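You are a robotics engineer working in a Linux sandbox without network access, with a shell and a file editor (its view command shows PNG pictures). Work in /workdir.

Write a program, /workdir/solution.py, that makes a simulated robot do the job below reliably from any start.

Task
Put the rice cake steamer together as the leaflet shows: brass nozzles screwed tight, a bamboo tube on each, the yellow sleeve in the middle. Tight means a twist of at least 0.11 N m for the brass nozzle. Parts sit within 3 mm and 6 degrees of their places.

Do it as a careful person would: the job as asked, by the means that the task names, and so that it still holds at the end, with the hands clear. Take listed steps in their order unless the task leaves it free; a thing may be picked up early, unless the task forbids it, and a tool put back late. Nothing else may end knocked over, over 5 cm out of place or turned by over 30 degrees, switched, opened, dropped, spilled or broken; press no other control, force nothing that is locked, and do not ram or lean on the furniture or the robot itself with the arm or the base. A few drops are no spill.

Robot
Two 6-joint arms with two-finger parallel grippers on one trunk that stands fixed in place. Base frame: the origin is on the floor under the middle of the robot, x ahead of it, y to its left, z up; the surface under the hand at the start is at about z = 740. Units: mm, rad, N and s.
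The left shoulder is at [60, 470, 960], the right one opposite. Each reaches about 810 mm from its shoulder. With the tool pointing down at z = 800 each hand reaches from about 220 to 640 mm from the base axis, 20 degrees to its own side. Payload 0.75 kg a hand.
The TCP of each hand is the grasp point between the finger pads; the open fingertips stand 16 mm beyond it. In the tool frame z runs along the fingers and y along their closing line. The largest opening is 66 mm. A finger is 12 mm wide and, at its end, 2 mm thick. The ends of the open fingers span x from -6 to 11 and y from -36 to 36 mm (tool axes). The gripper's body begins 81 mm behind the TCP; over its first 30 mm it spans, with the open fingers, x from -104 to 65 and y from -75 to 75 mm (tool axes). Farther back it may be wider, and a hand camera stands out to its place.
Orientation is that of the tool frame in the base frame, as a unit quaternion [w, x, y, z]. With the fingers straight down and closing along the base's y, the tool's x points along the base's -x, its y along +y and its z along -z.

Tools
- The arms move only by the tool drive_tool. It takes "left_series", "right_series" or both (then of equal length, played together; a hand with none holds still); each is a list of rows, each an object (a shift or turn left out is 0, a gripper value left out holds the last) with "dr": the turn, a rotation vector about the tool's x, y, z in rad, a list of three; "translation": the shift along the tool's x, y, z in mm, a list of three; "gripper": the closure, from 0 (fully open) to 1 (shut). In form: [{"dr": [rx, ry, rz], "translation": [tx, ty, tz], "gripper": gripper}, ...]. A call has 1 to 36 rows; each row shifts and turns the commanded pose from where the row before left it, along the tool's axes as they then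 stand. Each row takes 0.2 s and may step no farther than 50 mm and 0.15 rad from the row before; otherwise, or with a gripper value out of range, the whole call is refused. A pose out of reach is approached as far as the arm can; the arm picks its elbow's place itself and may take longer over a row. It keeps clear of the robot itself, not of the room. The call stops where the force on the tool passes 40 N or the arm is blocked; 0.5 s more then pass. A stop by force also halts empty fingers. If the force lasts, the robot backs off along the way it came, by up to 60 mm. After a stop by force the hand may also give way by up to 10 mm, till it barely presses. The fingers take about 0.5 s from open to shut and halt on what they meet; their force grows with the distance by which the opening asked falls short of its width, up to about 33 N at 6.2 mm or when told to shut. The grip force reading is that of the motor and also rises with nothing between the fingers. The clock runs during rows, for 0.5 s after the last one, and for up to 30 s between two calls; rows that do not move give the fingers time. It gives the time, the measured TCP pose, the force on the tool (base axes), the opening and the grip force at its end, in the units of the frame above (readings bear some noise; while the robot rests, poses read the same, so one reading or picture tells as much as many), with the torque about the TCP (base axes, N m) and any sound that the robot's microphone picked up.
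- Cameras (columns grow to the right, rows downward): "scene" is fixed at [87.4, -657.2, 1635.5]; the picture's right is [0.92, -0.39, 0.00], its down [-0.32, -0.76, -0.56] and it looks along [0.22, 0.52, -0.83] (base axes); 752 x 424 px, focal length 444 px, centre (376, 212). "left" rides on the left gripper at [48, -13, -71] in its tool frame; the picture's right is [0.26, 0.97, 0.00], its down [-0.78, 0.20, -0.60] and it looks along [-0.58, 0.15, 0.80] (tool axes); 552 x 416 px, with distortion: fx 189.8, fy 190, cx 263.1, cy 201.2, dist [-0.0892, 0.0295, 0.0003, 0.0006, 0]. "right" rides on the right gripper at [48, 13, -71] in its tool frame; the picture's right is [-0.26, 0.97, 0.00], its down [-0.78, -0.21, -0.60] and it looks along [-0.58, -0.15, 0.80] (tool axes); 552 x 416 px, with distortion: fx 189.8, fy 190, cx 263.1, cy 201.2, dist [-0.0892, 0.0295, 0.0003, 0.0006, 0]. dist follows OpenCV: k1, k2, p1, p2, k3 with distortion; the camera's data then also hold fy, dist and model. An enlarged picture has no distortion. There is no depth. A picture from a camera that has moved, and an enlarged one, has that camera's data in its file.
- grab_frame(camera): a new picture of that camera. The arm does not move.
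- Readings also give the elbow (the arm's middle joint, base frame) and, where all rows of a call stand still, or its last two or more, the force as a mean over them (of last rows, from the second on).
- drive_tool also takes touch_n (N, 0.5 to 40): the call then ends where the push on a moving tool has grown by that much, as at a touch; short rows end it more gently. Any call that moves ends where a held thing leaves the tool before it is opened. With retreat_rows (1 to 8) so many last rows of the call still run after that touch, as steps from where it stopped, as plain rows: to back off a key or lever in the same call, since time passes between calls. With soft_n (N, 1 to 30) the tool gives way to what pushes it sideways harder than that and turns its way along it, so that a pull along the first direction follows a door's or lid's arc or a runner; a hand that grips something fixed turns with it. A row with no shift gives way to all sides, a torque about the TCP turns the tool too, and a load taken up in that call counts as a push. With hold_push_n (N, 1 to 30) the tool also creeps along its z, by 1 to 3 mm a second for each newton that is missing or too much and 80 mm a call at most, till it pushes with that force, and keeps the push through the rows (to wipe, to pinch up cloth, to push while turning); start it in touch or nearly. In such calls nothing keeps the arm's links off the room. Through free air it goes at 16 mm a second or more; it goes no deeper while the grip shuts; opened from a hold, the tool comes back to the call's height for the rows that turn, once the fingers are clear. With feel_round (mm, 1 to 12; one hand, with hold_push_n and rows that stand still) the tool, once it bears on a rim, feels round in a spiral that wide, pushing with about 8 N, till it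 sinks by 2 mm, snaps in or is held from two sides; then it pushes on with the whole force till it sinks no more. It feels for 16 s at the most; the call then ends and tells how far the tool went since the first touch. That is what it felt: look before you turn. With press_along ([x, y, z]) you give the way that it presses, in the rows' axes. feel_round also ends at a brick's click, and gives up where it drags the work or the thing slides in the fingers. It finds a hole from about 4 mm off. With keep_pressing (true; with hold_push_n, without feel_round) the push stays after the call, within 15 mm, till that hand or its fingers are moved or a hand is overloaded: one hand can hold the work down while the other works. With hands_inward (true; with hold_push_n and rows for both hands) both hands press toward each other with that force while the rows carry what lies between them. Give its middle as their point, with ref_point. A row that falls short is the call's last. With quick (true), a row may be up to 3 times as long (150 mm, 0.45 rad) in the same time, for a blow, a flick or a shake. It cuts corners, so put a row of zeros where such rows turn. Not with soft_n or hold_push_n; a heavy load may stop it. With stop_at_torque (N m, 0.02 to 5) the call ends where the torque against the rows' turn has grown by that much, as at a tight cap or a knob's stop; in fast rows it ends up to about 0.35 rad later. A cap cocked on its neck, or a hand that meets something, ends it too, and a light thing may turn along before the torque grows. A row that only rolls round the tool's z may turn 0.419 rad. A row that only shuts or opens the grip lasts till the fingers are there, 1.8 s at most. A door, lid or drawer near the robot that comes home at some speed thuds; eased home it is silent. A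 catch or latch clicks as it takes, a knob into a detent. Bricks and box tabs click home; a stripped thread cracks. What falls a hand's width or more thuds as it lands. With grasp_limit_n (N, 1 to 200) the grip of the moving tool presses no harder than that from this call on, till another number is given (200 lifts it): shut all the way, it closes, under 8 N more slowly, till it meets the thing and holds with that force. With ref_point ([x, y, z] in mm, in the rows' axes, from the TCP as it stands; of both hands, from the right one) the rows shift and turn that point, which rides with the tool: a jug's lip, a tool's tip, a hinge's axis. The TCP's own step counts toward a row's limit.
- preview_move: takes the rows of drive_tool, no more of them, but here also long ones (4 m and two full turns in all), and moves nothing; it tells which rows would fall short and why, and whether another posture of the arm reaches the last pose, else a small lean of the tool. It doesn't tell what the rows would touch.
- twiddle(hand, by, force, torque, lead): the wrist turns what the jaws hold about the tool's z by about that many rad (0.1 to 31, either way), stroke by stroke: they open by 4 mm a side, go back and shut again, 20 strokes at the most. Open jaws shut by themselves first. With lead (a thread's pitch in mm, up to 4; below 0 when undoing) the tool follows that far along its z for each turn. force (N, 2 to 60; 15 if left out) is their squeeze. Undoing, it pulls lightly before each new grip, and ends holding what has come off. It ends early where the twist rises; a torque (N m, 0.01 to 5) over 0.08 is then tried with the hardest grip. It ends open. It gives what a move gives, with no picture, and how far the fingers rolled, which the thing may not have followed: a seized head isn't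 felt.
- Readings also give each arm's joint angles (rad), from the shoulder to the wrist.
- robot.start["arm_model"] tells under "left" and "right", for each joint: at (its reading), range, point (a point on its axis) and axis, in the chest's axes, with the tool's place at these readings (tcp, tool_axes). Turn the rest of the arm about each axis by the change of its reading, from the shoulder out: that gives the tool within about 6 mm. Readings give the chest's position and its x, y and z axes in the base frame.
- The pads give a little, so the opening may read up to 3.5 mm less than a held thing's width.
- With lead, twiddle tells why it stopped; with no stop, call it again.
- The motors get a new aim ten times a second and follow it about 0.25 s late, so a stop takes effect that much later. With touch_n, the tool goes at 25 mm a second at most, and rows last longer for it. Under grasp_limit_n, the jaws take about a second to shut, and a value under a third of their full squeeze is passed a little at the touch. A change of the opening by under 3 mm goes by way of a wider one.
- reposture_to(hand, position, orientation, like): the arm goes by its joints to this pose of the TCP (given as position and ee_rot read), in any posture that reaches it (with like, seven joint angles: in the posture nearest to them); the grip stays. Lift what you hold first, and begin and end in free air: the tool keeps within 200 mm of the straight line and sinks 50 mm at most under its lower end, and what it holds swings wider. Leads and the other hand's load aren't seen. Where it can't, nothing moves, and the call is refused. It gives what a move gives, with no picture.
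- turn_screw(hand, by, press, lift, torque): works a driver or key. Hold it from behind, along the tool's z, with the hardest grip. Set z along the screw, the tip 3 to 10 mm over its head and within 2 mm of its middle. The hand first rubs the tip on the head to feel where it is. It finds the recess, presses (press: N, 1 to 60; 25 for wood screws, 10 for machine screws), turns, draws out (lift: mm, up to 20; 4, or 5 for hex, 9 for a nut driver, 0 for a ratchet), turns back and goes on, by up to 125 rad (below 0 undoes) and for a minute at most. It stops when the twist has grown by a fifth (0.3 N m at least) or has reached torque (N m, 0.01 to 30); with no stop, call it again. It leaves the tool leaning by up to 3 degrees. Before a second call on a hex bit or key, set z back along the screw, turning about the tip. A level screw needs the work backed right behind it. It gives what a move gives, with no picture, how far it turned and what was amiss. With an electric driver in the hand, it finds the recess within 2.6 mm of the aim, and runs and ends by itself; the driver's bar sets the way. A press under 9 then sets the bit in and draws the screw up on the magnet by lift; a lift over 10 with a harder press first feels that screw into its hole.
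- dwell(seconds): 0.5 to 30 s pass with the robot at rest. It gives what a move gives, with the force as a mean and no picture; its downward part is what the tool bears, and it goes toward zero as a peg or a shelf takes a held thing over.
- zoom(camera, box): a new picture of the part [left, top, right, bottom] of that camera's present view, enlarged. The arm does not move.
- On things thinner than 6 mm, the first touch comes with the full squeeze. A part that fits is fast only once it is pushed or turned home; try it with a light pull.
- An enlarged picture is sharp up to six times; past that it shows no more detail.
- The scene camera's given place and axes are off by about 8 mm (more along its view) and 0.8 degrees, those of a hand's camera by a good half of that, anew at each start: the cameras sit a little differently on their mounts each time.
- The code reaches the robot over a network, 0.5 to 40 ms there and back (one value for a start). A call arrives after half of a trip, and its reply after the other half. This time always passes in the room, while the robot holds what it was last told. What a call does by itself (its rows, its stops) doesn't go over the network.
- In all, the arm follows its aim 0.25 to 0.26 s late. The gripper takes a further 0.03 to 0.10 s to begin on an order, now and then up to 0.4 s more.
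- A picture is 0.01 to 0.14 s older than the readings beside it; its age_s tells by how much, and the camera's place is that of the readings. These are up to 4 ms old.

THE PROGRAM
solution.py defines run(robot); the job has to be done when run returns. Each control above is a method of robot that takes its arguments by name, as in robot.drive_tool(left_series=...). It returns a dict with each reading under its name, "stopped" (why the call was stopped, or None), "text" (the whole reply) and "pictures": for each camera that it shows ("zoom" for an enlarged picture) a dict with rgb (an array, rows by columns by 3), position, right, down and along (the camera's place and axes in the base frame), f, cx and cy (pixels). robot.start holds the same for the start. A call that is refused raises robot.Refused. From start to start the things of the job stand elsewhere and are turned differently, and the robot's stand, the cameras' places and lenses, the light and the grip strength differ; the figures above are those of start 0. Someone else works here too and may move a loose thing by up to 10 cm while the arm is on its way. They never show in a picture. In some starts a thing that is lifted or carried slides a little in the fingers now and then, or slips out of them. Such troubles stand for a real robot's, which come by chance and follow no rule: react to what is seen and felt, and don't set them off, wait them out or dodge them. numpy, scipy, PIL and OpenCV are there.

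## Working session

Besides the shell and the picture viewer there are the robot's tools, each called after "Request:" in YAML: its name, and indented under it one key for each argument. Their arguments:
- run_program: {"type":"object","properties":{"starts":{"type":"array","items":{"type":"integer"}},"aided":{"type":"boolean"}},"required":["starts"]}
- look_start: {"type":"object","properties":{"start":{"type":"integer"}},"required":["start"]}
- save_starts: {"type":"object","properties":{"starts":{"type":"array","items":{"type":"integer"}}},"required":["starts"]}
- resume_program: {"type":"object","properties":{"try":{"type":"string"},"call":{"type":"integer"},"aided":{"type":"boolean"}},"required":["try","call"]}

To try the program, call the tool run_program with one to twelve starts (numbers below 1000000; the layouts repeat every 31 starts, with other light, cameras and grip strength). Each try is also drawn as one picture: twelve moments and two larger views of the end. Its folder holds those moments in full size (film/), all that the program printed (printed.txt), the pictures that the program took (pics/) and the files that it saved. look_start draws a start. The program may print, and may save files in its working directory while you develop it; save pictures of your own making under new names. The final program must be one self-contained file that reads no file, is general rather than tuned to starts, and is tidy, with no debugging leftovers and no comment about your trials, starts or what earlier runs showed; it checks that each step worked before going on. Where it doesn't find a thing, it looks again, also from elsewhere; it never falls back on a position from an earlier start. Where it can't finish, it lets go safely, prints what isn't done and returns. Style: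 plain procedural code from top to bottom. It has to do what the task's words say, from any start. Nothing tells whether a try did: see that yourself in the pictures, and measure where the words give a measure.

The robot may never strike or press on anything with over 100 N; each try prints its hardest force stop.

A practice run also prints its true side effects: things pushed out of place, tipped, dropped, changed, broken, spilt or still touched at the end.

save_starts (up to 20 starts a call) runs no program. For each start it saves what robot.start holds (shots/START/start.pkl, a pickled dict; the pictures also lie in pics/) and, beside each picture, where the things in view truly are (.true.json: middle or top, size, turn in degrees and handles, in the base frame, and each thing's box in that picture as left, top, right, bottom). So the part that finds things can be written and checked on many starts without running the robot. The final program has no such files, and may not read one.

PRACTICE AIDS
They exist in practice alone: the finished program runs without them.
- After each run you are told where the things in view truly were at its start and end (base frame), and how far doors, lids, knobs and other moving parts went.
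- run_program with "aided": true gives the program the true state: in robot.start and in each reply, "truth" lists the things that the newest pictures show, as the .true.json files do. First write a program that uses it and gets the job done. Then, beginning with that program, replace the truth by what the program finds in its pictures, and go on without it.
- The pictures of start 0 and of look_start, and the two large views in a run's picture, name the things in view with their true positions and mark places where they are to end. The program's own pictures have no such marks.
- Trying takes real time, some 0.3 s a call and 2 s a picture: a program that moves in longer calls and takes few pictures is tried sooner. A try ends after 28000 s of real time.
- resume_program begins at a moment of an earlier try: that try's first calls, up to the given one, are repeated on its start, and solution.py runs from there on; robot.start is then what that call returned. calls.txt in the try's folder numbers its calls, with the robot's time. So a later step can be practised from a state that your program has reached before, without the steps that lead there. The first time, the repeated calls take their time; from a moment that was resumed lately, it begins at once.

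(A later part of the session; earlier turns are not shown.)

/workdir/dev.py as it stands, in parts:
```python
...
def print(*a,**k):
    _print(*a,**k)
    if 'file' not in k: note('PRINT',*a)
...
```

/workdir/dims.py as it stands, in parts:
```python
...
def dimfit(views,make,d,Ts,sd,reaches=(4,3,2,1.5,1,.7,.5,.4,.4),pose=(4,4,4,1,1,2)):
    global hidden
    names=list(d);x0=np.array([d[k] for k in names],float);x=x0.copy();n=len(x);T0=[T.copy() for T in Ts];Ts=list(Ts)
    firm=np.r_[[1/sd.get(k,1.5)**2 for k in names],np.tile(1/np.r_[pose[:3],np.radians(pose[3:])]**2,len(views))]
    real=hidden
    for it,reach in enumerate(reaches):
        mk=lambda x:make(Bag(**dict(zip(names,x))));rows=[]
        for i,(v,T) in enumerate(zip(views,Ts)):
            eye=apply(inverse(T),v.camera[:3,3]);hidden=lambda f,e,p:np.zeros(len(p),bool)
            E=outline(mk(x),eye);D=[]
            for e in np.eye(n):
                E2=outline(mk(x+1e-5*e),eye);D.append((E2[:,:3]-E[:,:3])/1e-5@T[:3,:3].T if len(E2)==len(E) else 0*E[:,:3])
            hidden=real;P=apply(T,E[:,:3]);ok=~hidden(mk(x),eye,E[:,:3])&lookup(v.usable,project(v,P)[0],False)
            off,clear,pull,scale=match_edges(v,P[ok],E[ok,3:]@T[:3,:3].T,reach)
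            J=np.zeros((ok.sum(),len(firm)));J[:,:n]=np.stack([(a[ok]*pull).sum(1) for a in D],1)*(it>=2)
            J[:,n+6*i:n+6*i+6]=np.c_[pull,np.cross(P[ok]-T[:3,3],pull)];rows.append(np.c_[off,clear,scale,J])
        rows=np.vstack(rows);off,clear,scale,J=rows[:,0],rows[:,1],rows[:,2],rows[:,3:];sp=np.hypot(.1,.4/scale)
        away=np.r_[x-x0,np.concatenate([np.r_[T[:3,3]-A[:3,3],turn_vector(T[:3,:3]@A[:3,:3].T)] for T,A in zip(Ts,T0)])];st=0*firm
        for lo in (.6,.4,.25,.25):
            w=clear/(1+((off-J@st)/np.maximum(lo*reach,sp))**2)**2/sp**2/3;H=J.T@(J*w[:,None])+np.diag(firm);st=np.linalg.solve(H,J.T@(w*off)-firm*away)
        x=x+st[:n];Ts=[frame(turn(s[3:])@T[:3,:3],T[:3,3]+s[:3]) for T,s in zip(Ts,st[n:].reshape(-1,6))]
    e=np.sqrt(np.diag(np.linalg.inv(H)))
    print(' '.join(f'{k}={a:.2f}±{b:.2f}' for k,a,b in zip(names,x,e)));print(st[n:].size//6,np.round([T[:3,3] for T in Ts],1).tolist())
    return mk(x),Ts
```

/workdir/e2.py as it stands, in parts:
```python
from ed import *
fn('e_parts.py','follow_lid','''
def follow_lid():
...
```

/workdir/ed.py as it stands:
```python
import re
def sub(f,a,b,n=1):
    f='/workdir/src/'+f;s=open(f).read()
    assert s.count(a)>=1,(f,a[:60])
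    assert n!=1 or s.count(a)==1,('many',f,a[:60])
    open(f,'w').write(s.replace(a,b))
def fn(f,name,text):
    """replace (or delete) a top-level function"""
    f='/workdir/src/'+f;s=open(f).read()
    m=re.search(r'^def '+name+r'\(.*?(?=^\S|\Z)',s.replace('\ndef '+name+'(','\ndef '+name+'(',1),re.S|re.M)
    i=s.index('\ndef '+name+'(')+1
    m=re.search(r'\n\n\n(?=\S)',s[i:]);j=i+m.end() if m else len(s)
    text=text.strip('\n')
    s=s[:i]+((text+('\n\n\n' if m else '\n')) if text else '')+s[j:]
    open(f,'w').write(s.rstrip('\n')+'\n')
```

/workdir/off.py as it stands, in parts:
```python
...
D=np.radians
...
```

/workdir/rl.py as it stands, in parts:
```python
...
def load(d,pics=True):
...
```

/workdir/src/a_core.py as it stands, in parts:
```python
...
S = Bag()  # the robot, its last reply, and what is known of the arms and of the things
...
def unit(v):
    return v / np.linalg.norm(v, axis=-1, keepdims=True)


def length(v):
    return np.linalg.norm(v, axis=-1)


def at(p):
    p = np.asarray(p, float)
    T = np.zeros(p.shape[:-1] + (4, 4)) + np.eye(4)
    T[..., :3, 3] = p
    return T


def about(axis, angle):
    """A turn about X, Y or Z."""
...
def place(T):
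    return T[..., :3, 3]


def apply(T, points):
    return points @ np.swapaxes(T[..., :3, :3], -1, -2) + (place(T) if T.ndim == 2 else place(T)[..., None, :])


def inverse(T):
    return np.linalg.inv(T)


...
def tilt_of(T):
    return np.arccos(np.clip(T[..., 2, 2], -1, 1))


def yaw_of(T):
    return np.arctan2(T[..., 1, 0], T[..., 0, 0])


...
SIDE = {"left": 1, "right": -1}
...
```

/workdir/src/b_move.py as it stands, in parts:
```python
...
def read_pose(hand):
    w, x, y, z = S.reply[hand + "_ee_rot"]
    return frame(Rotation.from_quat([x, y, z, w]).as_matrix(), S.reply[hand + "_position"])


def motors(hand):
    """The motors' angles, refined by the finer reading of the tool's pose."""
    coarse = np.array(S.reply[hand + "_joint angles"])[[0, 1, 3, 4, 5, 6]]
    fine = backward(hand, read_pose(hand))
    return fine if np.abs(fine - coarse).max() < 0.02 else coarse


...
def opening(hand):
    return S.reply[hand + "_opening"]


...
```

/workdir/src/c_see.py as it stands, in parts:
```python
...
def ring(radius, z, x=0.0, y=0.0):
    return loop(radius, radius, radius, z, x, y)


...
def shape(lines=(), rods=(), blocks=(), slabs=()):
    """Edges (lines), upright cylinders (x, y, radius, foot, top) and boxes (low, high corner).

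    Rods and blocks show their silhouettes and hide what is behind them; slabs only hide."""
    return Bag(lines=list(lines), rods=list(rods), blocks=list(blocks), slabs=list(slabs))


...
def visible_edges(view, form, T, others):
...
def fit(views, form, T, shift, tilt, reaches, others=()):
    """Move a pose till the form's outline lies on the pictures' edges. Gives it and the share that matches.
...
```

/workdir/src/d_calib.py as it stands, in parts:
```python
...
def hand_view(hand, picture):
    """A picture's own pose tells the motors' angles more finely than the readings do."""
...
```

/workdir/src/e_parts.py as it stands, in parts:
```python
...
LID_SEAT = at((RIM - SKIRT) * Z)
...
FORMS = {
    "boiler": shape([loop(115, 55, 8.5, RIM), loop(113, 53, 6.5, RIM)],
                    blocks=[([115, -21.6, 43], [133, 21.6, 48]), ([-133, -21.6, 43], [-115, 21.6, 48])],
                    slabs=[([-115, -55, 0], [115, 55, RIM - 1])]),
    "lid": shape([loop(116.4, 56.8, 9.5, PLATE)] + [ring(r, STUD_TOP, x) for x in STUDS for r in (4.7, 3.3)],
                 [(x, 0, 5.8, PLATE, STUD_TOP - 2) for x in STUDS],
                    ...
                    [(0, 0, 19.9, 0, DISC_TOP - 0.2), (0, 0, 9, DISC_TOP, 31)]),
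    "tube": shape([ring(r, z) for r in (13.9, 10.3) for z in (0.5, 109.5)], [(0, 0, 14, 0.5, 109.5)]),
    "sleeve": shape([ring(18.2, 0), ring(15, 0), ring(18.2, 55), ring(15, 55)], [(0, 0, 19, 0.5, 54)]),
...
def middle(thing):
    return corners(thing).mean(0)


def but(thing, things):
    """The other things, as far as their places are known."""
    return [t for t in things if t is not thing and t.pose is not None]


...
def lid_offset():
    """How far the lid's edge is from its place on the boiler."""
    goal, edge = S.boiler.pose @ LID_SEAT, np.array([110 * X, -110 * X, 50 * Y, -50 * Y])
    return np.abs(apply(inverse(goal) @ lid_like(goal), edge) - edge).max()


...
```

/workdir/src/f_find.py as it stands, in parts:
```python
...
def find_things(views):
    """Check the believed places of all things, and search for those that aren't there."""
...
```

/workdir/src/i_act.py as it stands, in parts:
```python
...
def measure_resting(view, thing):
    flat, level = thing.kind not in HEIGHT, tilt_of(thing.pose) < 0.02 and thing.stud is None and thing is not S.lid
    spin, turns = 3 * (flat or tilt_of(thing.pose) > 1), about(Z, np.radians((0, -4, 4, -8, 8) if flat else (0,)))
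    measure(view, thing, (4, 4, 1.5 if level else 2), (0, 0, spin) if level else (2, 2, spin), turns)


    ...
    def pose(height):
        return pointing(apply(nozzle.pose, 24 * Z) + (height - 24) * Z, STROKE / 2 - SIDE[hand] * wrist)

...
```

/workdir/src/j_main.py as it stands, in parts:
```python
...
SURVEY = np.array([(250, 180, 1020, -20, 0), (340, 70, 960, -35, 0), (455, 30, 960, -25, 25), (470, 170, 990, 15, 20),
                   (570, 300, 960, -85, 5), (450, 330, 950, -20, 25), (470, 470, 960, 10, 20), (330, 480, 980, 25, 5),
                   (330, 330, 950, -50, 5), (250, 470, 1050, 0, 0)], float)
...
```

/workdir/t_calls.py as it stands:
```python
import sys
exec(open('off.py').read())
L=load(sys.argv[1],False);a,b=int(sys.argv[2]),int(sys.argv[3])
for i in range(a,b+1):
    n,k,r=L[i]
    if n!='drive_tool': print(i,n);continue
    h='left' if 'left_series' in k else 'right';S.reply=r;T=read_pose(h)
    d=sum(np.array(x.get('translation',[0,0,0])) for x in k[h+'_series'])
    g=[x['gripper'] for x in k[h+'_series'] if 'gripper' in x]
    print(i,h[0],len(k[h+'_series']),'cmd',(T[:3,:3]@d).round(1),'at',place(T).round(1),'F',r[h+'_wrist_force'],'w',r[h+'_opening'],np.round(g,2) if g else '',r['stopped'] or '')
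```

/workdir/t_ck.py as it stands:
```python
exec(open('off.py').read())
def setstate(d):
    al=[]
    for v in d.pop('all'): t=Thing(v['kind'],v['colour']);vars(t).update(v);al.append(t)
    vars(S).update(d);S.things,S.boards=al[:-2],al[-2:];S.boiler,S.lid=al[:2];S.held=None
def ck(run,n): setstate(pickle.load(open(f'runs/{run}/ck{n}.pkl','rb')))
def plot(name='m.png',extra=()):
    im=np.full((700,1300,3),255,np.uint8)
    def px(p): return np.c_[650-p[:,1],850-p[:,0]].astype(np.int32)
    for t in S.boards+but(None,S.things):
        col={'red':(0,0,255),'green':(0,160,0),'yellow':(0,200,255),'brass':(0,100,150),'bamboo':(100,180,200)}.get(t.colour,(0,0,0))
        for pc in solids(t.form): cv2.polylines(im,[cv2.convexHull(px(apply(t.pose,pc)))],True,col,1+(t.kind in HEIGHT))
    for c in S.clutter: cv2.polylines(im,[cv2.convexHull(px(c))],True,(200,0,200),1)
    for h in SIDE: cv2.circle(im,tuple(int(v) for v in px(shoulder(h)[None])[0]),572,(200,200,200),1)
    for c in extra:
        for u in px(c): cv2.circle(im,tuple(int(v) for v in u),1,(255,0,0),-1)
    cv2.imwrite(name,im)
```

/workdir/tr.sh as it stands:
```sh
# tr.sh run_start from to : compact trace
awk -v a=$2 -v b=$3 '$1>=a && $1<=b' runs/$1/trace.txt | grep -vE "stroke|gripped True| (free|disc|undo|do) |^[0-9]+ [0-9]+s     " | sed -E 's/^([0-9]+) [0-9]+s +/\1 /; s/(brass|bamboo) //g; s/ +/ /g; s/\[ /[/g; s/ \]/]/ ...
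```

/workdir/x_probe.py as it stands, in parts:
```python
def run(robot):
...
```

View /workdir/m.png

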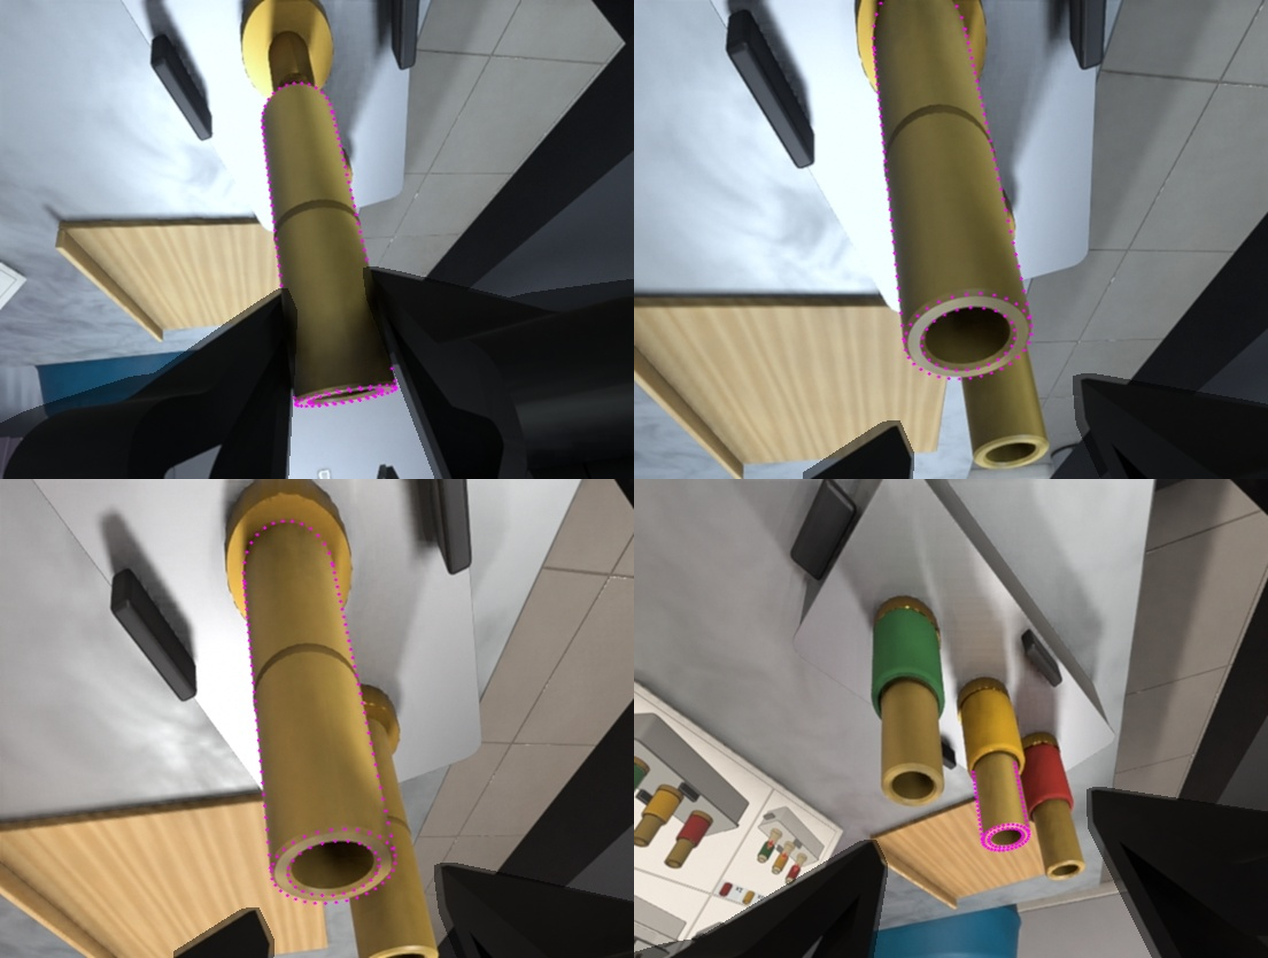

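```bash
cd /workdir; cat > t_views.py <<'E'
# collect (view, kind, pose, true) for all logged close measurements
exec(open('t_ck.py').read())
import re,os
def collect(run,want):
    L=load(run,False);cks=sorted(int(f[2:-4]) for f in os.listdir('runs/'+run) if f.startswith('ck'))
    ck(run,cks[0]);out=[]
    for line in open(f'runs/{run}/trace.txt'):
        m=re.match(r'(\d+) \d+s +meas (\w+ )?(\w+) \[(.*?)\] z\[(.*?)\] yaw(\S+) d \[.*?\] (\S+) TRUE \[(.*?)\] (\S+) T(\d+)',line)
        if not m or m[3]!=want: continue
        n=int(m[1]);p=np.array(m[4].split(),float);z=np.radians(np.array(m[5].split(),float))
        if float(m[7])<0.45 or int(m[10])>4: continue
        name,k,r=L[n];S.reply=L[n-1][2];h=k['camera'];pic=dict(r['pictures']['zoom'])
        pic['rgb']=cv2.imdecode(pic['rgb'],1) if pic['rgb'].ndim<3 else pic['rgb']
        v=hand_view(h,{**pic,"angles": motors(h), "width": opening(h), "tool": read_pose(h)})
        T=at(p)@about(Y,z[0])@about(X,-z[1])@about(Z,D(float(m[6])))
        out.append(Bag(view=v,T=T,true=np.array(m[8].split(','),float),n=n,run=run,held=opening(h)<40,share=float(m[7])))
    return out
E
python - <<'E'
exec(open('t_views.py').read());src=open('dims.py').read().split('\n',1)[1];exec(src)
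A=[]
for s in (4,6,9,10,1): A+=[a for a in collect(f'023_start{s}','tube') if a.view.f[0]>250 and length(place(a.view.camera)-apply(a.T,110*Z))<130][:12]
print(len(A),'z bias',np.round([a.T[2,3]+55-a.true[2] for a in A],1))
def mk(d): return shape([ring(13.9,0.5)*0+ring(13.9,0.5)*[d.Rf/13.9,d.Rf/13.9,0,1,1,1]+[0,0,d.zf,0,0,0],
   ring(13.9,0)*[d.Ro/13.9,d.Ro/13.9,0,1,1,1]+[0,0,d.zo,0,0,0],ring(10.3,0)*[d.Ri/10.3,d.Ri/10.3,0,1,1,1]+[0,0,d.zi,0,0,0],
   ring(14,0)*[d.Rn/14,d.Rn/14,0,1,1,1]+[0,0,d.n0,0,0,0],ring(14,0)*[d.Rn/14,d.Rn/14,0,1,1,1]+[0,0,d.n1,0,0,0]],[(0,0,d.R,0.5,109.4)])
Ts=[]
for a in A:
    T=a.T.copy();ray=unit(apply(T,90*Z)-place(a.view.camera));Ts.append(T)
for Ro,Ri in((13.9,10.3),(13.2,10)):
  f,T2=dimfit([a.view for a in A],mk,dict(R=14,Rf=14,zf=.5,Ro=Ro,zo=109.6,Ri=Ri,zi=109.6,Rn=14.2,n0=53.5,n1=56.5),dict(zf=.05,zo=.05,zi=.3),Ts,reaches=(1.5,1.2,1,.8,.7,.6,.5,.5),pose=(2,2,2,1,1,.1))
  print(np.round([T[2,3]+55-a.true[2] for a,T in zip(A,T2)],1))
E
```

```text
60 z bias [1.  0.5 0.3 1.9 1.2 2.5 0.7 0.  2.4 0.4 0.1 2.9 1.4 1.6 2.6 2.3 4.3 1.4 3.6 4.5 4.8 1.9 2.1 2.4 0.5 1.8 3.6 2.4 3.1 4.2 0.9 2.5 3.6 3.4 2.2 3.  0.9 0.1 2.2 0.9 0.6 2.  1.3 1.  2.8 3.7 2.6 2.  1.7
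 2.6 1.3 2.3 2.5 2.7 3.3 4.2 3.9 3.8 3.2 2.1]Traceback (most recent call last):
  File "<stdin>", line 12, in <module>
  File "<string>", line 3, in dimfit
AttributeError: 'str' object has no attribute 'copy'
```

```bash
cd /workdir; cat > t_dim2.py <<'E'
exec(open('t_views.py').read());src=open('dims.py').read().split('\n',1)[1].replace(";print(st[n:].size//6,np.round([T[:3,3] for T in Ts],1).tolist())","");exec(src)
A=[]
for s in (4,6,9,10,1): A+=[a for a in collect(f'023_start{s}','tube') if a.view.f[0]>250 and length(place(a.view.camera)-apply(a.T,110*Z))<130][:10]
def rg(r0,r,z): return ring(r0,0)*[r/r0,r/r0,0,1,1,1]+[0,0,z,0,0,0]
def mk(d): return shape([rg(14,d.Rf,d.zf),rg(14,d.Ro,d.zo),rg(10,d.Ri,d.zi),rg(14,d.Rn,d.n0),rg(14,d.Rn,d.n1)],[(0,0,d.R,0.5,108.9)])
Ts=[a.T for a in A]
for Ro,Ri in((13.9,10.3),(13.2,10)):
  f,T2=dimfit([a.view for a in A],mk,dict(R=14,Rf=14,zf=.5,Ro=Ro,zo=109.6,Ri=Ri,zi=109.6,Rn=14.2,n0=53.5,n1=56.5),Ts,dict(zf=.3,zo=.05,zi=.3),reaches=(1.5,1.2,1,.8,.7,.6,.5,.5),pose=(2,2,2,1,1,.1))
  b=np.array([T[2,3]+55-a.true[2] for a,T in zip(A,T2)]);print(b.round(1),b.mean())
print([(a.n,a.held) for a in A[:20]])
E
python t_dim2.py; python - <<'E'
import json
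print([t for t in json.load(open('/workdir/shots/0/pics/000_scene.true.json'))['things'] if 'tube' in t['name'] or 'sleeve' in t['name']][:2])
E
```

```text
R=14.18±0.03 Rf=14.27±0.04 zf=1.08±0.23 Ro=13.35±0.04 zo=109.57±0.05 Ri=10.58±0.04 zi=109.68±0.05 Rn=14.55±0.04 n0=53.82±0.13 n1=56.81±0.13
[ 0.1  0.4 -0.4  1.3  1.   1.5  0.3 -0.2  1.5  0.2  1.7  1.4  1.8  1.9  3.1  1.6  2.9  3.7  3.5  0.9 -0.1  1.6  3.2  2.6  2.7  3.3  0.4  2.2  3.1  3.8  1.8  0.2  3.9  1.4  1.5  2.   0.8  1.8  2.3
  2.2  1.3  2.5  0.6  1.6  2.7  3.2  3.   3.9  3.6  3.5] 1.8978069253600711
R=14.19±0.03 Rf=14.28±0.04 zf=1.12±0.23 Ro=13.34±0.04 zo=109.57±0.05 Ri=10.58±0.04 zi=109.67±0.05 Rn=14.58±0.04 n0=53.90±0.13 n1=56.88±0.13
[ 0.1  0.4 -0.1  1.4  1.   1.6  0.3 -0.2  1.6  0.8  1.8  1.5  1.9  2.   3.1  1.7  2.9  3.6  3.5  0.9 -0.2  1.6  3.2  2.6  2.8  3.4  0.4  2.2  3.1  3.8  1.9  0.2  1.9  1.6  0.3  2.   0.8  0.8  2.3
  2.3  1.3  2.5  0.6  2.1  2.7  3.2  3.1  3.9  3.7  3.5] 1.8620111242080497
[(99, False), (108, True), (120, False), (773, False), (785, True), (802, False), (808, False), (816, True), (828, False), (834, False), (720, False), (734, True), (752, False), (759, False), (804, False), (881, False), (913, False), (928, True), (939, True), (984, True)]
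[{'name': 'bamboo tube', 'centre': [584.0, -67.0, 795.0], 'size': [29.0, 28.0, 110.0], 'yaw': -109.0, 'tilt': 0, 'foot_top_z': [740.0, 850.0], 'box': [455, 137, 474, 175]}, {'name': 'red rattan sleeve', 'centre': [263.0, -498.0, 767.0], 'size': [38.0, 38.0, 55.0], 'yaw': 151.0, 'tilt': 0, 'foot_top_z': [740.0, 795.0], 'box': [412, 359, 434, 387]}]
```

```bash
cd /workdir; cat > t_dim3.py <<'E'
exec(open('t_views.py').read())
A=[]
for s in (4,6,9,10,1,8): A+=[a for a in collect(f'023_start{s}','tube') if length(place(a.view.camera)-apply(a.T,110*Z))<130][:12]
rod=[(0, 0, 14.1, 0.5, 109.2)]
forms={'old':FORMS['tube'],
 'b':shape([ring(r, z) for r in (13.4, 10.5) for z in (0.3, 109.7)]+[ring(14.4,z) for z in (53.5,56.5)],rod),
 'c':shape([ring(r, z) for r in (13.9, 10.3) for z in (0.5, 109.5)]+[ring(14.4,z) for z in (53.5,56.5)],[(0, 0, 14.1, 0.5, 109.5)]),
 'd':shape([ring(r, z) for r,e in ((14.1,1),(13.2,0),(10.6,.1)) for z in (e, 110-e)]+[ring(14.4,z) for z in (53.5,56.5)],[(0, 0, 14.1, 1, 109.)])}
for k,f in forms.items():
    R=[fit([a.view],f,at([0,0,-2])@a.T,(3,3,3),(2,2,0),(5,3,2,1.2,.8,.6)) for a in A]
    z=np.array([T[2,3]+55-a.true[2] for a,(T,s) in zip(A,R)]);h=np.array([a.held for a in A])
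    print(k,'share',np.round([np.mean([s for T,s in R]),np.min([s for T,s in R])],2),'z',z[~h].mean().round(2),z[~h].std().round(2),'held',z[h].mean().round(2),z[h].std().round(2),'tilt',np.degrees([tilt_of(T) for a,(T,s) in zip(A,R) if not a.held]).mean().round(2))
for kind,hh in(('sleeve',27.5),('nozzle',17.5)):
    B=[]
    for s in (4,6,9,10,8): B+=collect(f'023_start{s}',kind);print(kind,s,np.round(np.percentile([a.T[2,3]+hh-a.true[2] for a in B if a.run.endswith(str(s))],[10,50,90]),1))
E
python t_dim3.py
```

```text
old share [0.66 0.46] z 2.21 1.25 held 1.67 1.49 tilt 0.78
b share [0.67 0.53] z 1.59 1.1 held 1.12 1.27 tilt 0.38
c share [0.67 0.47] z 1.91 1.21 held 1.67 1.42 tilt 0.58
d share [0.66 0.45] z 1.87 0.94 held 1.58 1.27 tilt 0.5
sleeve 4 [0.  1.2 2.2]
sleeve 6 [0.4 2.2 2.9]
sleeve 9 [0.7 2.  2.7]
sleeve 10 [0.3 1.  1.4]
sleeve 8 [0.6 1.6 2. ]
nozzle 4 [-0.1  0.3  0.9]
nozzle 6 [-0.3  0.6  1.2]
nozzle 9 [-0.9  0.   0.9]
nozzle 10 [0.3 0.9 2.4]
nozzle 8 [0.7 1.2 2. ]
```

```bash
cd /workdir; python - <<'E'
from ed import *
sub('e_parts.py','''    "tube": shape([ring(r, z) for r in (13.9, 10.3) for z in (0.5, 109.5)], [(0, 0, 14, 0.5, 109.5)]),''',
'''    "tube": shape([ring(r, z) for r in (13.4, 10.5) for z in (0.3, 109.7)] + [ring(14.4, 53.5), ring(14.4, 56.5)],
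                  [(0, 0, 14.1, 0.5, 109.2)]),''')
E
cat > t_lidchk.py <<'E'
exec(open('t_views.py').read())
for run in ['023_start%d'%s for s in (4,6,9,10,8,5,1)]:
    L=load(run,False);lines=open(f'runs/{run}/trace.txt').read().split('\n');k=0
    for i,line in enumerate(lines):
        if 'STEP checking' not in line or ' meas lid' not in lines[i+1]: continue
        k+=1
        if k>5: break
        ck(run,int(line.split()[0]));n=int(lines[i+1].split()[0])
        name,kw,r=L[n];S.reply=L[n-1][2];h=kw['camera'];pic=dict(r['pictures']['zoom']);pic['rgb']=cv2.imdecode(pic['rgb'],1)
        v=hand_view(h,{**pic,"angles": motors(h), "width": opening(h), "tool": read_pose(h)})
        try: measure_resting(v,S.lid)
        except Trouble: print(run,n,'no lid');continue
        T0=at([*place(S.lid.pose)[:2],S.lid.pose[2,3]-57])@about(Z,yaw_of(S.lid.pose));o=''
        for sz in (.5,4):
            S.boiler.pose,sh=fit([v],S.boiler.form,T0,(4,4,sz),(0,0,.5),(5,3,2,1.2,.8,.6),but(S.boiler,S.things))
            o+=f' | {sh:.2f} {(inverse(S.boiler.pose@LID_SEAT)@S.lid.pose)[:3,3].round(1)} off {lid_offset():.1f}'
        print(run[4:],n,f'lid z {S.lid.pose[2,3]:.1f} tilt {np.degrees(tilt_of(S.lid.pose)):.1f}',o,lines[i+1].split('TRUE')[-1],len(visible_edges(v,S.boiler.form,S.boiler.pose,but(S.boiler,S.things))[0]))
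E
python t_lidchk.py
```

```text
start4 182 lid z 798.1 tilt 0.4  | 0.79 [ 0.7  0.4 -0. ] off 0.7 | 0.51 [-0.4  0.5 -0. ] off 0.6  [422, -33, 811] -81 T0 42
start4 256 lid z 797.9 tilt 0.3  | 0.77 [0.6 1.2 0. ] off 1.3 | 0.77 [0.6 1.2 0.1] off 1.4  [422, -33, 811] -81 T0 30
start4 970 lid z 797.5 tilt 0.3  | 0.75 [1.8 0.  0. ] off 1.8 | 0.82 [1.9 0.3 1.2] off 1.9  [419, -34, 811] -80 T0 30
start6 123 lid z 795.9 tilt 0.1  | 0.65 [0.8 0.4 0.1] off 0.8 | 0.83 [0.7 0.5 0.4] off 0.7  [387, 37, 811] 91 T0 40
start6 585 lid z 796.9 tilt 0.5  | 0.72 [0.6 0.2 0. ] off 0.9 | 0.71 [0.6 0.2 0.1] off 1.0  [388, 35, 811] 90 T0 30
start6 875 lid z 796.7 tilt 0.4  | 0.78 [ 0.9 -0.4  0. ] off 0.9 | 0.78 [ 0.8 -0.2  0.4] off 0.9  [389, 34, 811] 90 T0 25
start6 1071 lid z 797.1 tilt 0.5  | 0.72 [ 0.9  1.  -0. ] off 1.0 | 0.72 [ 0.9  1.  -0.2] off 1.1  [387, 34, 811] 90 T0 30
start9 180 lid z 799.2 tilt 0.1  | 0.76 [-1.4 -0.3  0. ] off 1.4 | 0.77 [-1.3 -0.1  0.4] off 1.3  [397, 19, 811] -69 T0 25
start9 515 lid z 797.5 tilt 0.5  | 0.76 [-0.5  1.1  0. ] off 1.3 | 0.83 [-0.6  1.4  1.3] off 2.2  [396, 20, 811] -69 T0 30
start9 916 lid z 797.3 tilt 0.5  | 0.75 [1.8 0.5 0. ] off 1.8 | 0.75 [1.7 0.6 0.2] off 1.8  [397, 20, 811] -70 T0 23
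start9 1115 lid z 798.4 tilt 0.2  | 0.76 [-1.6  0.3  0. ] off 1.6 | 0.77 [-1.5  0.4  0.2] off 1.6  [397, 20, 811] -70 T0 23
start9 1228 lid z 797.3 tilt 1.0  | 0.86 [-1.1  0.2  0. ] off 1.8 | 0.91 [-1.   0.6  1. ] off 2.8  [397, 20, 811] -70 T0 25
start10 121 lid z 800.4 tilt 0.9  | 0.86 [ 0.6 -1.1  0. ] off 1.1 | 0.86 [ 0.7 -0.9  0.4] off 1.2  [442, -41, 811] -86 T0 20
start10 874 lid z 797.3 tilt 1.4  | 0.73 [ 0.2 -0.6  0. ] off 2.6 | 0.75 [ 0.2 -0.4  0.5] off 3.1  [441, -40, 811] -88 T0 30
start10 985 lid z 797.4 tilt 1.5  | 0.72 [ 0.2 -0.5  0. ] off 2.8 | 0.74 [ 0.2 -0.4  0.5] off 3.2  [441, -40, 811] -88 T0 30
start10 1063 lid z 797.3 tilt 0.5  | 0.47 [-2.1  0.7  0. ] off 2.2 | 0.89 [-1.3  1.3  2.2] off 3.1  [441, -40, 811] -88 T0 37
start10 1177 lid z 797.3 tilt 1.3  | 0.72 [ 0.2 -0.3  0. ] off 2.4 | 0.73 [ 0.2 -0.2  0.4] off 2.7  [441, -40, 811] -88 T0 30
start8 212 lid z 804.8 tilt 4.9  | 0.39 [-2.7 -3.1  0.1] off 4.1 | 0.37 [-2.8 -2.9  1.4] off 5.4  [396, -22, 819] -59 T5 101
start8 249 lid z 797.5 tilt 0.3  | 0.76 [-0.5  0.4 -0. ] off 0.6 | 0.76 [-0.5  0.4 -0.1] off 0.6  [389, -24, 811] -60 T0 28
start8 868 lid z 798.4 tilt 0.2  | 0.43 [2.  0.5 0. ] off 2.0 | 0.85 [1.1 1.5 1.7] off 2.0  [383, -17, 811] -62 T0 35
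start8 967 lid z 797.0 tilt 0.7  | 0.80 [-1.   0.4  0. ] off 1.1 | 0.83 [-0.9  0.7  0.8] off 1.8  [384, -17, 811] -62 T0 27
start8 1106 lid z 796.9 tilt 0.2  | 0.74 [-0.7  0.7 -0. ] off 0.9 | 0.77 [-0.7  0.6 -0. ] off 0.9  [383, -17, 811] -62 T0 28
start5 185 lid z 801.4 tilt 0.6  | 0.80 [0.9 0.1 0. ] off 0.9 | 0.80 [0.8 0.1 0.2] off 0.9  [395, 31, 811] -79 T0 24
start5 254 lid z 801.5 tilt 0.6  | 0.76 [ 0.8 -0.2  0. ] off 0.8 | 0.76 [ 0.8 -0.1  0.2] off 0.8  [396, 29, 811] -78 T0 26
start5 310 lid z 801.9 tilt 0.6  | 0.90 [ 0.7 -0.8  0. ] off 0.9 | 0.90 [ 0.7 -0.7  0.3] off 0.8  [394, 30, 811] -78 T0 17
start5 346 lid z 801.2 tilt 0.6  | 0.80 [0.9 0.2 0. ] off 0.9 | 0.80 [0.9 0.2 0.1] off 0.9  [394, 31, 811] -79 T0 24
start5 379 lid z 801.2 tilt 0.6  | 0.80 [0.8 0.2 0. ] off 0.9 | 0.80 [0.8 0.2 0.1] off 0.8  [394, 31, 811] -79 T0 24
start1 114 lid z 798.1 tilt 0.3  | 0.70 [-1.1  0.   0. ] off 1.1 | 0.73 [-1.1  0.2  0.7] off 1.2  [375, 19, 811] -100 T0 30
start1 1187 lid z 797.4 tilt 0.1  | 0.72 [-1.2 -0.1  0. ] off 1.2 | 0.79 [-1.3  0.3  1.4] off 1.7  [372, 19, 811] -101 T0 30
start1 1571 lid z 797.6 tilt 0.1  | 0.72 [-1.3 -0.   0. ] off 1.3 | 0.77 [-1.3  0.3  1.2] off 1.5  [372, 19, 811] -101 T0 30
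start1 2776 lid z 797.5 tilt 0.1  | 0.71 [-1.2 -0.   0. ] off 1.3 | 0.75 [-1.3  0.2  0.9] off 1.3  [372, 19, 811] -101 T0 30
start1 3465 lid z 797.9 tilt 0.1  | 0.79 [-1.6 -0.   0. ] off 1.6 | 0.80 [-1.5  0.2  0.5] off 1.5  [372, 19, 811] -101 T0 24
```

```bash
cd /workdir; sh tr.sh 023_start8 125 252; python t_calls.py 023_start8 192 209
```

```text
125 SURVEY 1 [[-2.4,0.0,-1.3,7.7,-0.4,1.5],[-0.5,-0.3,0.0,-0.9,-0.8,2.5]]
125 STEP drawing the boiler within reach 
125 grasp right tube lean 35 cost 2.1 [404.7 21.7 740.] yaw0 to [405. -255. 750.] yaw-50
130 meas tube [406.2 22.9 740.3] yaw0 d [1.6 1.2 0.3] 0.60 TRUE [396,28,795] 25 T0
138 meas tube [404.8 -257. 766.8] z[1.2 -1.1] yaw-50 d [0.8 -0.9 1.1] 0.62 TRUE [398,-251,822] -26 T0
147 lowered 0.2 in 8 [0.2 0.4 0.2] [-2.7,-3.9,4.0]
151 meas tube [404.4 -254.7 751.9] yaw0 d [-1.1 0.1 1.9] 0.58 TRUE [398,-249,805] -26 T0
151 STEP drawing the boiler within reach 
151 grasp right boiler lean 24 cost 1.2 [510.9 -21.9 740.] yaw95 to 
156 meas boiler [511.5 -22.7 741.7] yaw94 d [0.5 -0.8 1.7] 0.63 TRUE [504,-15,772] -85 T0
171 meas boiler [398.5 -27.4 740.1] yaw118 d [-0.6 2.4 0.1] 0.72 TRUE [390,-24,772] -60 T0
171 STEP lid on 
171 grasp left lid lean 10 cost 1.0 [500.3 305.6 750.] yaw99 to [398.5 -27.4 797.1] yaw118
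176 meas lid [504.9 304.5 751.9] z[-1.1 -0.3] yaw99 d [4.6 -1.1 1.9] 0.61 TRUE [494,313,764] -81 T0
186 meas boiler [397.1 -32. 740.3] yaw121 d [-1.4 -4.6 0.2] 0.50 TRUE [390,-24,772] -60 T0
190 meas lid [399.6 -31.9 822.9] z[-0.9 0.5] yaw122 d [1.4 1. 0.4] 0.67 TRUE [395,-23,838] -59 T1
205 lowered 2.4 in 13 [-1.3 0.7 2.4] [-3.8,2.3,13.5]
207 STEP checking the steamer lid 3.5
212 meas lid [404.8 -26.9 804.8] z[-4.8 -1.] yaw120 d [7.7 6.6 5.1] 0.64 TRUE [396,-22,819] -59 T5
212 meas boiler [399.6 -28.9 740.] yaw119 d [-5.2 -2.1 -0.] 0.47 TRUE [390,-24,772] -60 T0
212 STEP lid on 
212 grasp right lid lean 0 cost 0.2 [404.8 -26.9 804.8] z[-4.8 -1.] yaw120 to [399.6 -28.9 797.] yaw119
216 meas lid [404.8 -26.9 805.4] z[-4.2 -0.] yaw119 d [-0. -0. 0.6] 0.70 TRUE [396,-22,819] -59 T5
225 meas boiler [395.5 -26.8 739.6] yaw119 d [-4.2 2.2 -0.4] 0.63 TRUE [390,-24,772] -60 T0
229 meas lid [395. -26.5 821.4] z[0.5 -0.5] yaw119 d [0.2 -0.4 -0.7] 0.74 TRUE [387,-22,835] -60 T1
243 lowered 0.7 in 14 [-1.4 -0.5 0.7] [0.6,-2.2,9.5]
245 STEP checking the steamer lid 1.6
249 meas lid [396.6 -28.2 797.5] z[0. -0.3] yaw118 d [0. -0.4 0.2] 0.66 TRUE [389,-24,811] -60 T0
249 meas boiler [396.9 -27.4 740.] yaw118 d [0.3 0.8 0.] 0.78 TRUE [390,-24,772] -60 T0
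249 STEP nozzles on lid 0.0
249 grasp left nozzle lean 30 cost 2.1 [382.6 158.8 750.] yaw180 to [430.4 -89.5 813.5] yaw-60
192 l 2 cmd [ 1.7 -1.   3. ] at [350.  -52.5 844.2] F [-6.0, 12.6, -3.5] w 7.5  
193 l 2 cmd [ -2.    0.4 -11.7] at [350.2 -53.4 837.6] F [1.1, -0.9, 0.0] w 7.5  
194 l 2 cmd [ 0.4 -2.4 14.3] at [350.  -53.1 836.6] F [4.4, -9.4, -2.4] w 7.5  
195 l 2 cmd [-1.   0.5 -2.9] at [349.3 -52.8 834.4] F [5.0, -10.1, -3.3] w 7.5  
196 l 2 cmd [-0.2  0.4 -0.9] at [348.8 -52.5 832.5] F [6.3, -10.4, -3.0] w 7.5  
197 l 2 cmd [ -1.5   1.6 -16.3] at [349.1 -53.1 831. ] F [-2.2, 5.5, 1.1] w 7.5  
198 l 2 cmd [-0.5 -0.6 -2.6] at [349.3 -53.6 830.7] F [0.7, -1.5, 1.2] w 7.5  
199 l 2 cmd [-0.9  0.9 -2.7] at [348.8 -53.6 828.9] F [-3.0, 6.8, 1.5] w 7.5  
200 l 2 cmd [ 3.   2.  -2.4] at [348.9 -53.3 828.1] F [-4.3, 7.5, 4.5] w 7.6  
201 l 2 cmd [-0.2  0.5 -2.5] at [348.8 -53.3 827.6] F [-2.8, 5.2, 4.8] w 7.6  
202 l 2 cmd [-0.2  0.5 -2.7] at [348.2 -53.3 825.5] F [-5.1, 9.0, 4.9] w 7.8  
203 l 2 cmd [ 0.   1.5 -4.4] at [348.4 -53.7 824.7] F [-1.1, -0.4, 11.2] w 7.9  
204 l 2 cmd [-0.   0.7 -2.5] at [348.5 -53.8 824.6] F [0.0, -2.0, 14.7] w 7.9  
205 l 2 cmd [ 1.   1.3 -2.1] at [348.4 -54.  824.7] F [-3.8, 2.3, 13.5] w 7.7  
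206 l 1 cmd [0. 0. 0.] at [345.5 -55.9 824.7] F [-6.8, 7.6, 12.3] w 22.7 [0.65] 
207 l 7 cmd [ 4.8 -7.8 75.8] at [352.  -51.2 864. ] F [0.3, -0.2, -4.4] w 23.1  
208 l 22 cmd [-413.5  444.3  198.3] at [ 244.   489.4 1050.2] F [4.1, -1.0, 1.7] w 23.1  
209 r 1 cmd [0. 0. 0.] at [ 244.3 -464.9 1052.4] F [1.9, 0.1, 1.0] w 65.4 [0.] 
```

```bash
cd /workdir; sh tr.sh 023_start5 63 190; sh tr.sh 023_start5 190 3000 | grep -E "PRINT|EVENT|lowered" | cut -c1-150 | tail -32
```

```text
63 SURVEY 0 [[1.3,-0.1,0.1,-2.7,-0.0,1.9],[1.4,0.1,-0.1,-4.6,1.2,1.5]]
63 STEP drawing the boiler within reach 
63 grasp right tube lean 35 cost 1.7 [447.2 26.2 740.] yaw10 to [465. -195. 750.] yaw-60
68 meas tube [446.9 25.8 742.7] yaw10 d [-0.3 -0.4 2.7] 0.54 TRUE [450,28,795] 175 T0
77 meas tube [467.1 -193.6 769.4] z[-1.7 0.5] yaw-59 d [1.7 1.3 1.4] 0.80 TRUE [469,-191,822] 105 T1
88 lowered 1.8 in 10 [0.1 2.3 1.8] [4.8,5.8,8.9]
92 meas tube [466.8 -194. 751.7] yaw0 d [-0.2 -0.1 1.7] 0.63 TRUE [470,-191,805] 105 T0
92 STEP drawing the boiler within reach 
92 grasp left nozzle lean 0 cost 2.3 [388.9 49. 740.] yaw-110 to [375. 330. 750.5] yaw-80
99 meas nozzle [388.5 47.7 743.] yaw-110 d [-0.4 -1.3 3.] 0.85 TRUE [392,50,757] 42 T0
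110 meas nozzle [374.5 331.8 764.9] z[-0.3 0.4] yaw-80 d [0.3 1.1 1.5] 0.85 TRUE [375,333,781] 72 T1
120 lowered 0.7 in 10 [1.3 2. 0.7] [0.2,1.4,14.2]
124 meas nozzle [376.6 329. 751.3] yaw0 d [-0.5 -0. 1.3] 0.85 TRUE [378,330,767] 71 T0
124 STEP drawing the boiler within reach 
124 grasp left boiler lean 24 cost 3.2 [566. 12.3 740.] yaw92 to 
129 meas boiler [565.2 11.4 742.1] yaw91 d [-0.8 -0.9 2.1] 0.66 TRUE [568,14,772] -88 T0
143 meas boiler [390.7 29.8 742.8] yaw100 d [-0. 1.4 2.8] 0.68 TRUE [395,31,772] -79 T0
143 STEP lid on 
143 grasp left lid lean 0 cost 0.4 [514.3 408.2 750.] yaw90 to [390.7 29.8 799.8] yaw100
147 meas lid [515.1 408.6 750.9] z[-0. 0.1] yaw89 d [0.8 0.4 0.9] 0.79 TRUE [516,410,764] -90 T0
160 meas boiler [390.8 29.8 741.6] yaw101 d [0.1 0. -1.2] 0.71 TRUE [395,31,772] -79 T0
164 meas lid [392.3 26.1 823.1] z[-0.1 0.2] yaw101 d [0.4 -1. -0.5] 0.78 TRUE [396,27,834] -78 T0
179 lowered 2.1 in 12 [-0.9 -0.6 2.1] [-2.4,5.6,12.3]
181 STEP checking the steamer lid 2.4
185 meas lid [390.2 31. 801.4] z[0.6 0.2] yaw101 d [-1.4 1.9 0.8] 0.61 TRUE [395,31,811] -79 T0
185 meas boiler [392.1 31.8 740.] yaw101 d [2. 0.8 0.] 0.87 TRUE [395,31,772] -79 T0
185 STEP lid on 
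185 grasp left lid lean 0 cost 0.0 [390.2 31. 801.4] z[0.6 0.2] yaw101 to [392.1 31.8 797.] yaw101
189 meas lid [391.3 29.6 801.1] z[0.2 0.5] yaw100 d [1.2 -1.4 -0.3] 0.73 TRUE [395,31,811] -79 T0
663 lowered -0.2 in 11 [-0.9 -0. -0.2] [2.4,0.5,0.7]
669 PRINT While checking the steamer: the lid isn't seen where it should be. Looking again.
737 PRINT While checking the steamer: the lid isn't seen where it should be. Looking again.
805 PRINT While checking the steamer: the lid isn't seen where it should be. Looking again.
873 PRINT While lid on: the lid isn't seen where it should be. Looking again.
956 lowered 3.1 in 5 [0.6 2. 3.1] [3.6,3.6,10.1]
988 lowered 1.3 in 9 [-1.9 1.2 1.3] [-0.7,0.2,9.3]
1018 lowered 4.1 in 9 [1.3 -0.1 4.1] [-4.3,-4.3,9.1]
1033 lowered 4.1 in 9 [2. 0.1 4.1] [0.4,1.7,9.9]
1048 lowered 3.7 in 9 [2.4 0.1 3.7] [0.7,-0.2,8.4]
1063 lowered 3.6 in 9 [2. 0.5 3.6] [2.3,2.4,8.4]
1077 lowered 3.6 in 9 [2.2 -0.1 3.6] [4.3,4.4,8.1]
1092 lowered 3.4 in 9 [2. 0.1 3.4] [-2.1,-3.2,5.8]
1124 lowered 4.1 in 9 [1.9 0.3 4.1] [-2.7,1.2,8.8]
1139 lowered 3.6 in 9 [1.9 1.1 3.6] [0.2,0.3,14.1]
1155 lowered 3.6 in 9 [1.5 -0.1 3.6] [-6.2,4.2,10.5]
1169 lowered 3.5 in 9 [1.1 -0.2 3.5] [-2.5,2.9,8.8]
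1198 lowered 5.0 in 9 [0.9 -0.5 5.] [-1.1,1.5,13.0]
1213 lowered 5.2 in 9 [1.3 0.1 5.2] [-6.9,5.9,9.9]
1229 lowered 4.5 in 9 [2.2 -0.3 4.5] [-1.3,-0.1,11.8]
1244 lowered 4.9 in 9 [2.1 -0.2 4.9] [-8.2,6.9,11.3]
1259 lowered 4.8 in 9 [1.6 -0.3 4.8] [-3.7,2.4,10.8]
1275 lowered 4.5 in 9 [1.1 -0.5 4.5] [-7.2,6.8,11.8]
1291 lowered 4.1 in 9 [0.9 -0.1 4.1] [-6.0,6.1,8.9]
1291 PRINT While lid on: the tube doesn't go down into its place. Looking again.
1301 lowered 0.2 in 7 [1.7 -0.8 0.2] [1.3,-1.2,1.2]
1366 PRINT While lid on: the lid isn't found. Looking again.
1428 PRINT While lid on: the lid isn't found. Looking again.
1494 PRINT While lid on: the lid isn't seen where it should be. Looking again.
1562 PRINT While checking the steamer: the lid isn't seen where it should be. Looking again.
1564 PRINT Not done: checking the steamer,and what follows it in the leaflet.
1564 PRINT time 2076 MB 248
```

```bash
cd /workdir; sh tr.sh 023_start5 600 740; python t_calls.py 023_start5 661 669; sh tr.sh 023_start5 1165 1200; grep -A8 "SURVEY 1" runs/023_start5/trace.txt | cut -c1-120
```

```text
635 SURVEY 1 [[1.3,-0.1,0.1,-2.7,-0.0,1.9],[1.4,0.1,-0.1,-4.6,1.2,1.5]]
635 STEP lid on 
635 grasp left lid lean 0 cost 1.9 [395.4 29.5 801.1] z[3.5 0.7] yaw103 to [228. 454.5 797.] yaw-90
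639 meas lid [395.1 29.2 804.8] z[5.3 1.4] yaw102 d [-0.3 -0.3 3.7] 0.67 TRUE [400,31,815] -76 T5
647 meas boiler [230.9 447.1 740.1] yaw89 d [2.8 -7.3 0.1] 0.42 TRUE [372,63,772] -74 T0
651 meas lid [229.6 449.7 819.6] z[0.7 -4.8] yaw-90 d [-0.2 1.7 1.7] 0.77 TRUE [230,447,833] 90 T5
663 lowered -0.2 in 11 [-0.9 -0. -0.2] [2.4,0.5,0.7]
665 STEP checking the steamer lid 1.1
669 meas lid [230.9 448. 796.9] z[-0.2 -0.1] yaw-91 d [0. 0. 0.] 0.23 TRUE [235,447,14] 94 T0
669 PRINT While checking the steamer: the lid isn't seen where it should be. Looking again.
733 SURVEY 2 [[1.3,-0.1,0.1,-2.7,-0.0,1.9],[1.4,0.1,-0.1,-4.6,1.2,1.5]]
733 STEP checking the steamer lid 5.0
737 meas lid [364.4 60.5 796.2] z[4.8 0.7] yaw-74 d [0. 0. 0.] 0.22 TRUE [235,447,14] 94 T0
737 PRINT While checking the steamer: the lid isn't seen where it should be. Looking again.
661 l 2 cmd [ 0.3  1.5 -2.6] at [282.5 445.1 831.6] F [1.6, -0.1, 0.5] w 7.3  
662 l 2 cmd [ 0.5  0.9 -2.4] at [283.9 446.6 829.4] F [1.0, 0.0, 0.8] w 7.3  
663 l 2 cmd [-0.8 -0.4 -2.7] at [283.  446.6 827. ] F [2.4, 0.5, 0.7] w 7.3  
664 l 1 cmd [0. 0. 0.] at [282.7 446.2 826.7] F [1.1, 1.2, 1.3] w 22.7 [0.65] 
665 l 7 cmd [ 7.7  0.3 55.3] at [283.7 445.9 875.8] F [-0.1, 0.2, -4.7] w 22.7  
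666 l 1 cmd [0. 0. 0.] at [283.9 446.  877.2] F [2.0, -1.3, -1.4] w 66.0 [0.] 
667 l 31 cmd [ -1.9  89.8 119.6] at [187.1 535.6 997.4] F [-0.6, -1.2, -3.4] w 66.0  
668 dwell
669 zoom
1169 lowered 3.5 in 9 [1.1 -0.2 3.5] [-2.5,2.9,8.8]
1173 meas tube [556.8 137.2 742.2] yaw0 d [0.1 0.7 2.2] 0.64 TRUE [560,139,795] -11 T0
1173 STEP lid on 
1173 grasp left tube lean 35 cost 1.2 [556.8 137.2 742.2] yaw-7 to [555. 15. 740.] yaw-40
1179 meas tube [556.3 137.3 743.9] yaw-7 d [-0.5 0.1 1.7] 0.67 TRUE [560,139,795] -11 T0
1188 meas tube [556.6 13. 758.1] z[0.2 0.5] yaw-40 d [-1.2 -0.2 1.] 0.80 TRUE [561,15,808] -43 T0
1198 lowered 5.0 in 9 [0.9 -0.5 5.] [-1.1,1.5,13.0]
635 815s SURVEY 1 [[1.3, -0.1, 0.1, -2.7, -0.0, 1.9], [1.4, 0.1, -0.1, -4.6, 1.2, 1.5]]
635 815s     boiler None [228.  454.5 740. ] z[0. 0.] yaw89.5
635 815s     lid None [395.4  29.5 801.1] z[3.5 0.7] yaw103.3
635 815s     red sleeve None [ 428.5 -475.4  759. ] z[ 7.  56.9] yaw82.7
635 815s     green sleeve None [ 448.9 -301.   750. ] z[0. 0.] yaw-0.0
635 815s     yellow sleeve None [ 332.9 -295.9  740. ] z[0. 0.] yaw-0.0
635 815s     bamboo tube None [ 367.7 -175.4  750. ] z[0. 0.] yaw0.0
635 815s     bamboo tube None [ 466.3 -194.3  750. ] z[0. 0.] yaw0.0
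635 815s     bamboo tube None [ 320.3 -103.   740. ] z[0. 0.] yaw0.0
```

```bash
cd /workdir; cat > t_resurvey.py <<'E'
exec(open('t_views.py').read())
def surveys(run):
    L=load(run,False);cks=sorted(int(f[2:-4]) for f in os.listdir('runs/'+run) if f.startswith('ck'));out=[]
    for line in open(f'runs/{run}/trace.txt'):
        m=re.match(r'(\d+) \d+s SURVEY (\d+)',line)
        if m and int(m[2]) and any(c<int(m[1]) for c in cks): out.append((int(m[1]),int(m[2]),max(c for c in cks if c<int(m[1]))))
    return L,out
def pictures_at(L,n):
    P={h:[] for h in SIDE};i=n
    while L[i][0]!='zoom' and i>0 and sum(map(len,P.values()))<20 and i>n-66:
        name,k,r=L[i]
        if name=='grab_frame':
            S.reply=L[i-1][2];h=k['camera'];pic=dict(r['pictures'][h]);pic['rgb']=cv2.imdecode(pic['rgb'],1)
            P[h].append({**pic,"angles": motors(h), "width": opening(h), "tool": read_pose(h)})
        i-=1
    return P
def truth_at(L,n):
    th={}
    for i in range(n-62,n+1):
        if L[i][0]=='grab_frame':
            for u in L[i][2].get('truth',[]): th[(u['name'],tuple(np.round(np.array(u['centre'])/6)))]=u
    return list(th.values())
def miss(t,tr):
    c=[u for u in tr if u['name'].endswith(t.kind) and (t.colour or '') in u['name']]
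    return min([length(middle(t)[:2]-u['centre'][:2]) for u in c]+[999]) if t.pose is not None else -1
E
python - <<'E'
exec(open('t_resurvey.py').read())
bf=best_fit
def best_fit(views,kind,poses,tilt,others):
    r=bf(views,kind,poses,tilt,others)
    if kind in('lid','boiler'): print(f'   {kind} {r[0]:.2f}',place(r[1]).round(),end='')
    return r
for run,ks in (('023_start5',(1,2)),('023_start8',(5,8)),('023_start10',(7,)),('023_start4',(1,))):
    L,sv=surveys(run)
    for n,k,c in sv:
        if k not in ks: continue
        ck(run,c);P=pictures_at(L,n);views=[hand_view(h,p) for h in SIDE for p in P[h]];print('\n',run,k,len(views))
        try: find_things(views)
        except Trouble as e: print(e)
E
```

```text
 023_start5 1 20
   boiler 0.30 [385.  39. 732.]   boiler 0.33 [228. 454. 736.]   boiler 0.23 [228. 491. 735.]   boiler 0.20 [ 224. -572.  736.]   lid 0.44 [395.  29. 801.]
 023_start5 2 20
   boiler 0.19 [228. 441. 741.]   boiler 0.45 [368.  63. 739.]   boiler 0.30 [360.  86. 740.]   boiler 0.32 [374.  43. 738.]   lid 0.21 [243. 457. 782.]   lid 0.22 [364.  60. 796.]   lid 0.18 [740.  21. 732.]   lid 0.10 [413. 544. 745.]
 023_start8 5 20
   boiler 0.48 [392. -21. 738.]   lid 0.39 [392. -22. 797.]
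 023_start8 8 20
   boiler 0.52 [391. -24. 741.]   lid 0.34 [388. -25. 797.]
 023_start10 7 20
   boiler 0.59 [444. -36. 740.]   lid 0.43 [445. -35. 795.]
 023_start4 1 20
   boiler 0.54 [423. -33. 739.]   lid 0.51 [423. -35. 796.]
```

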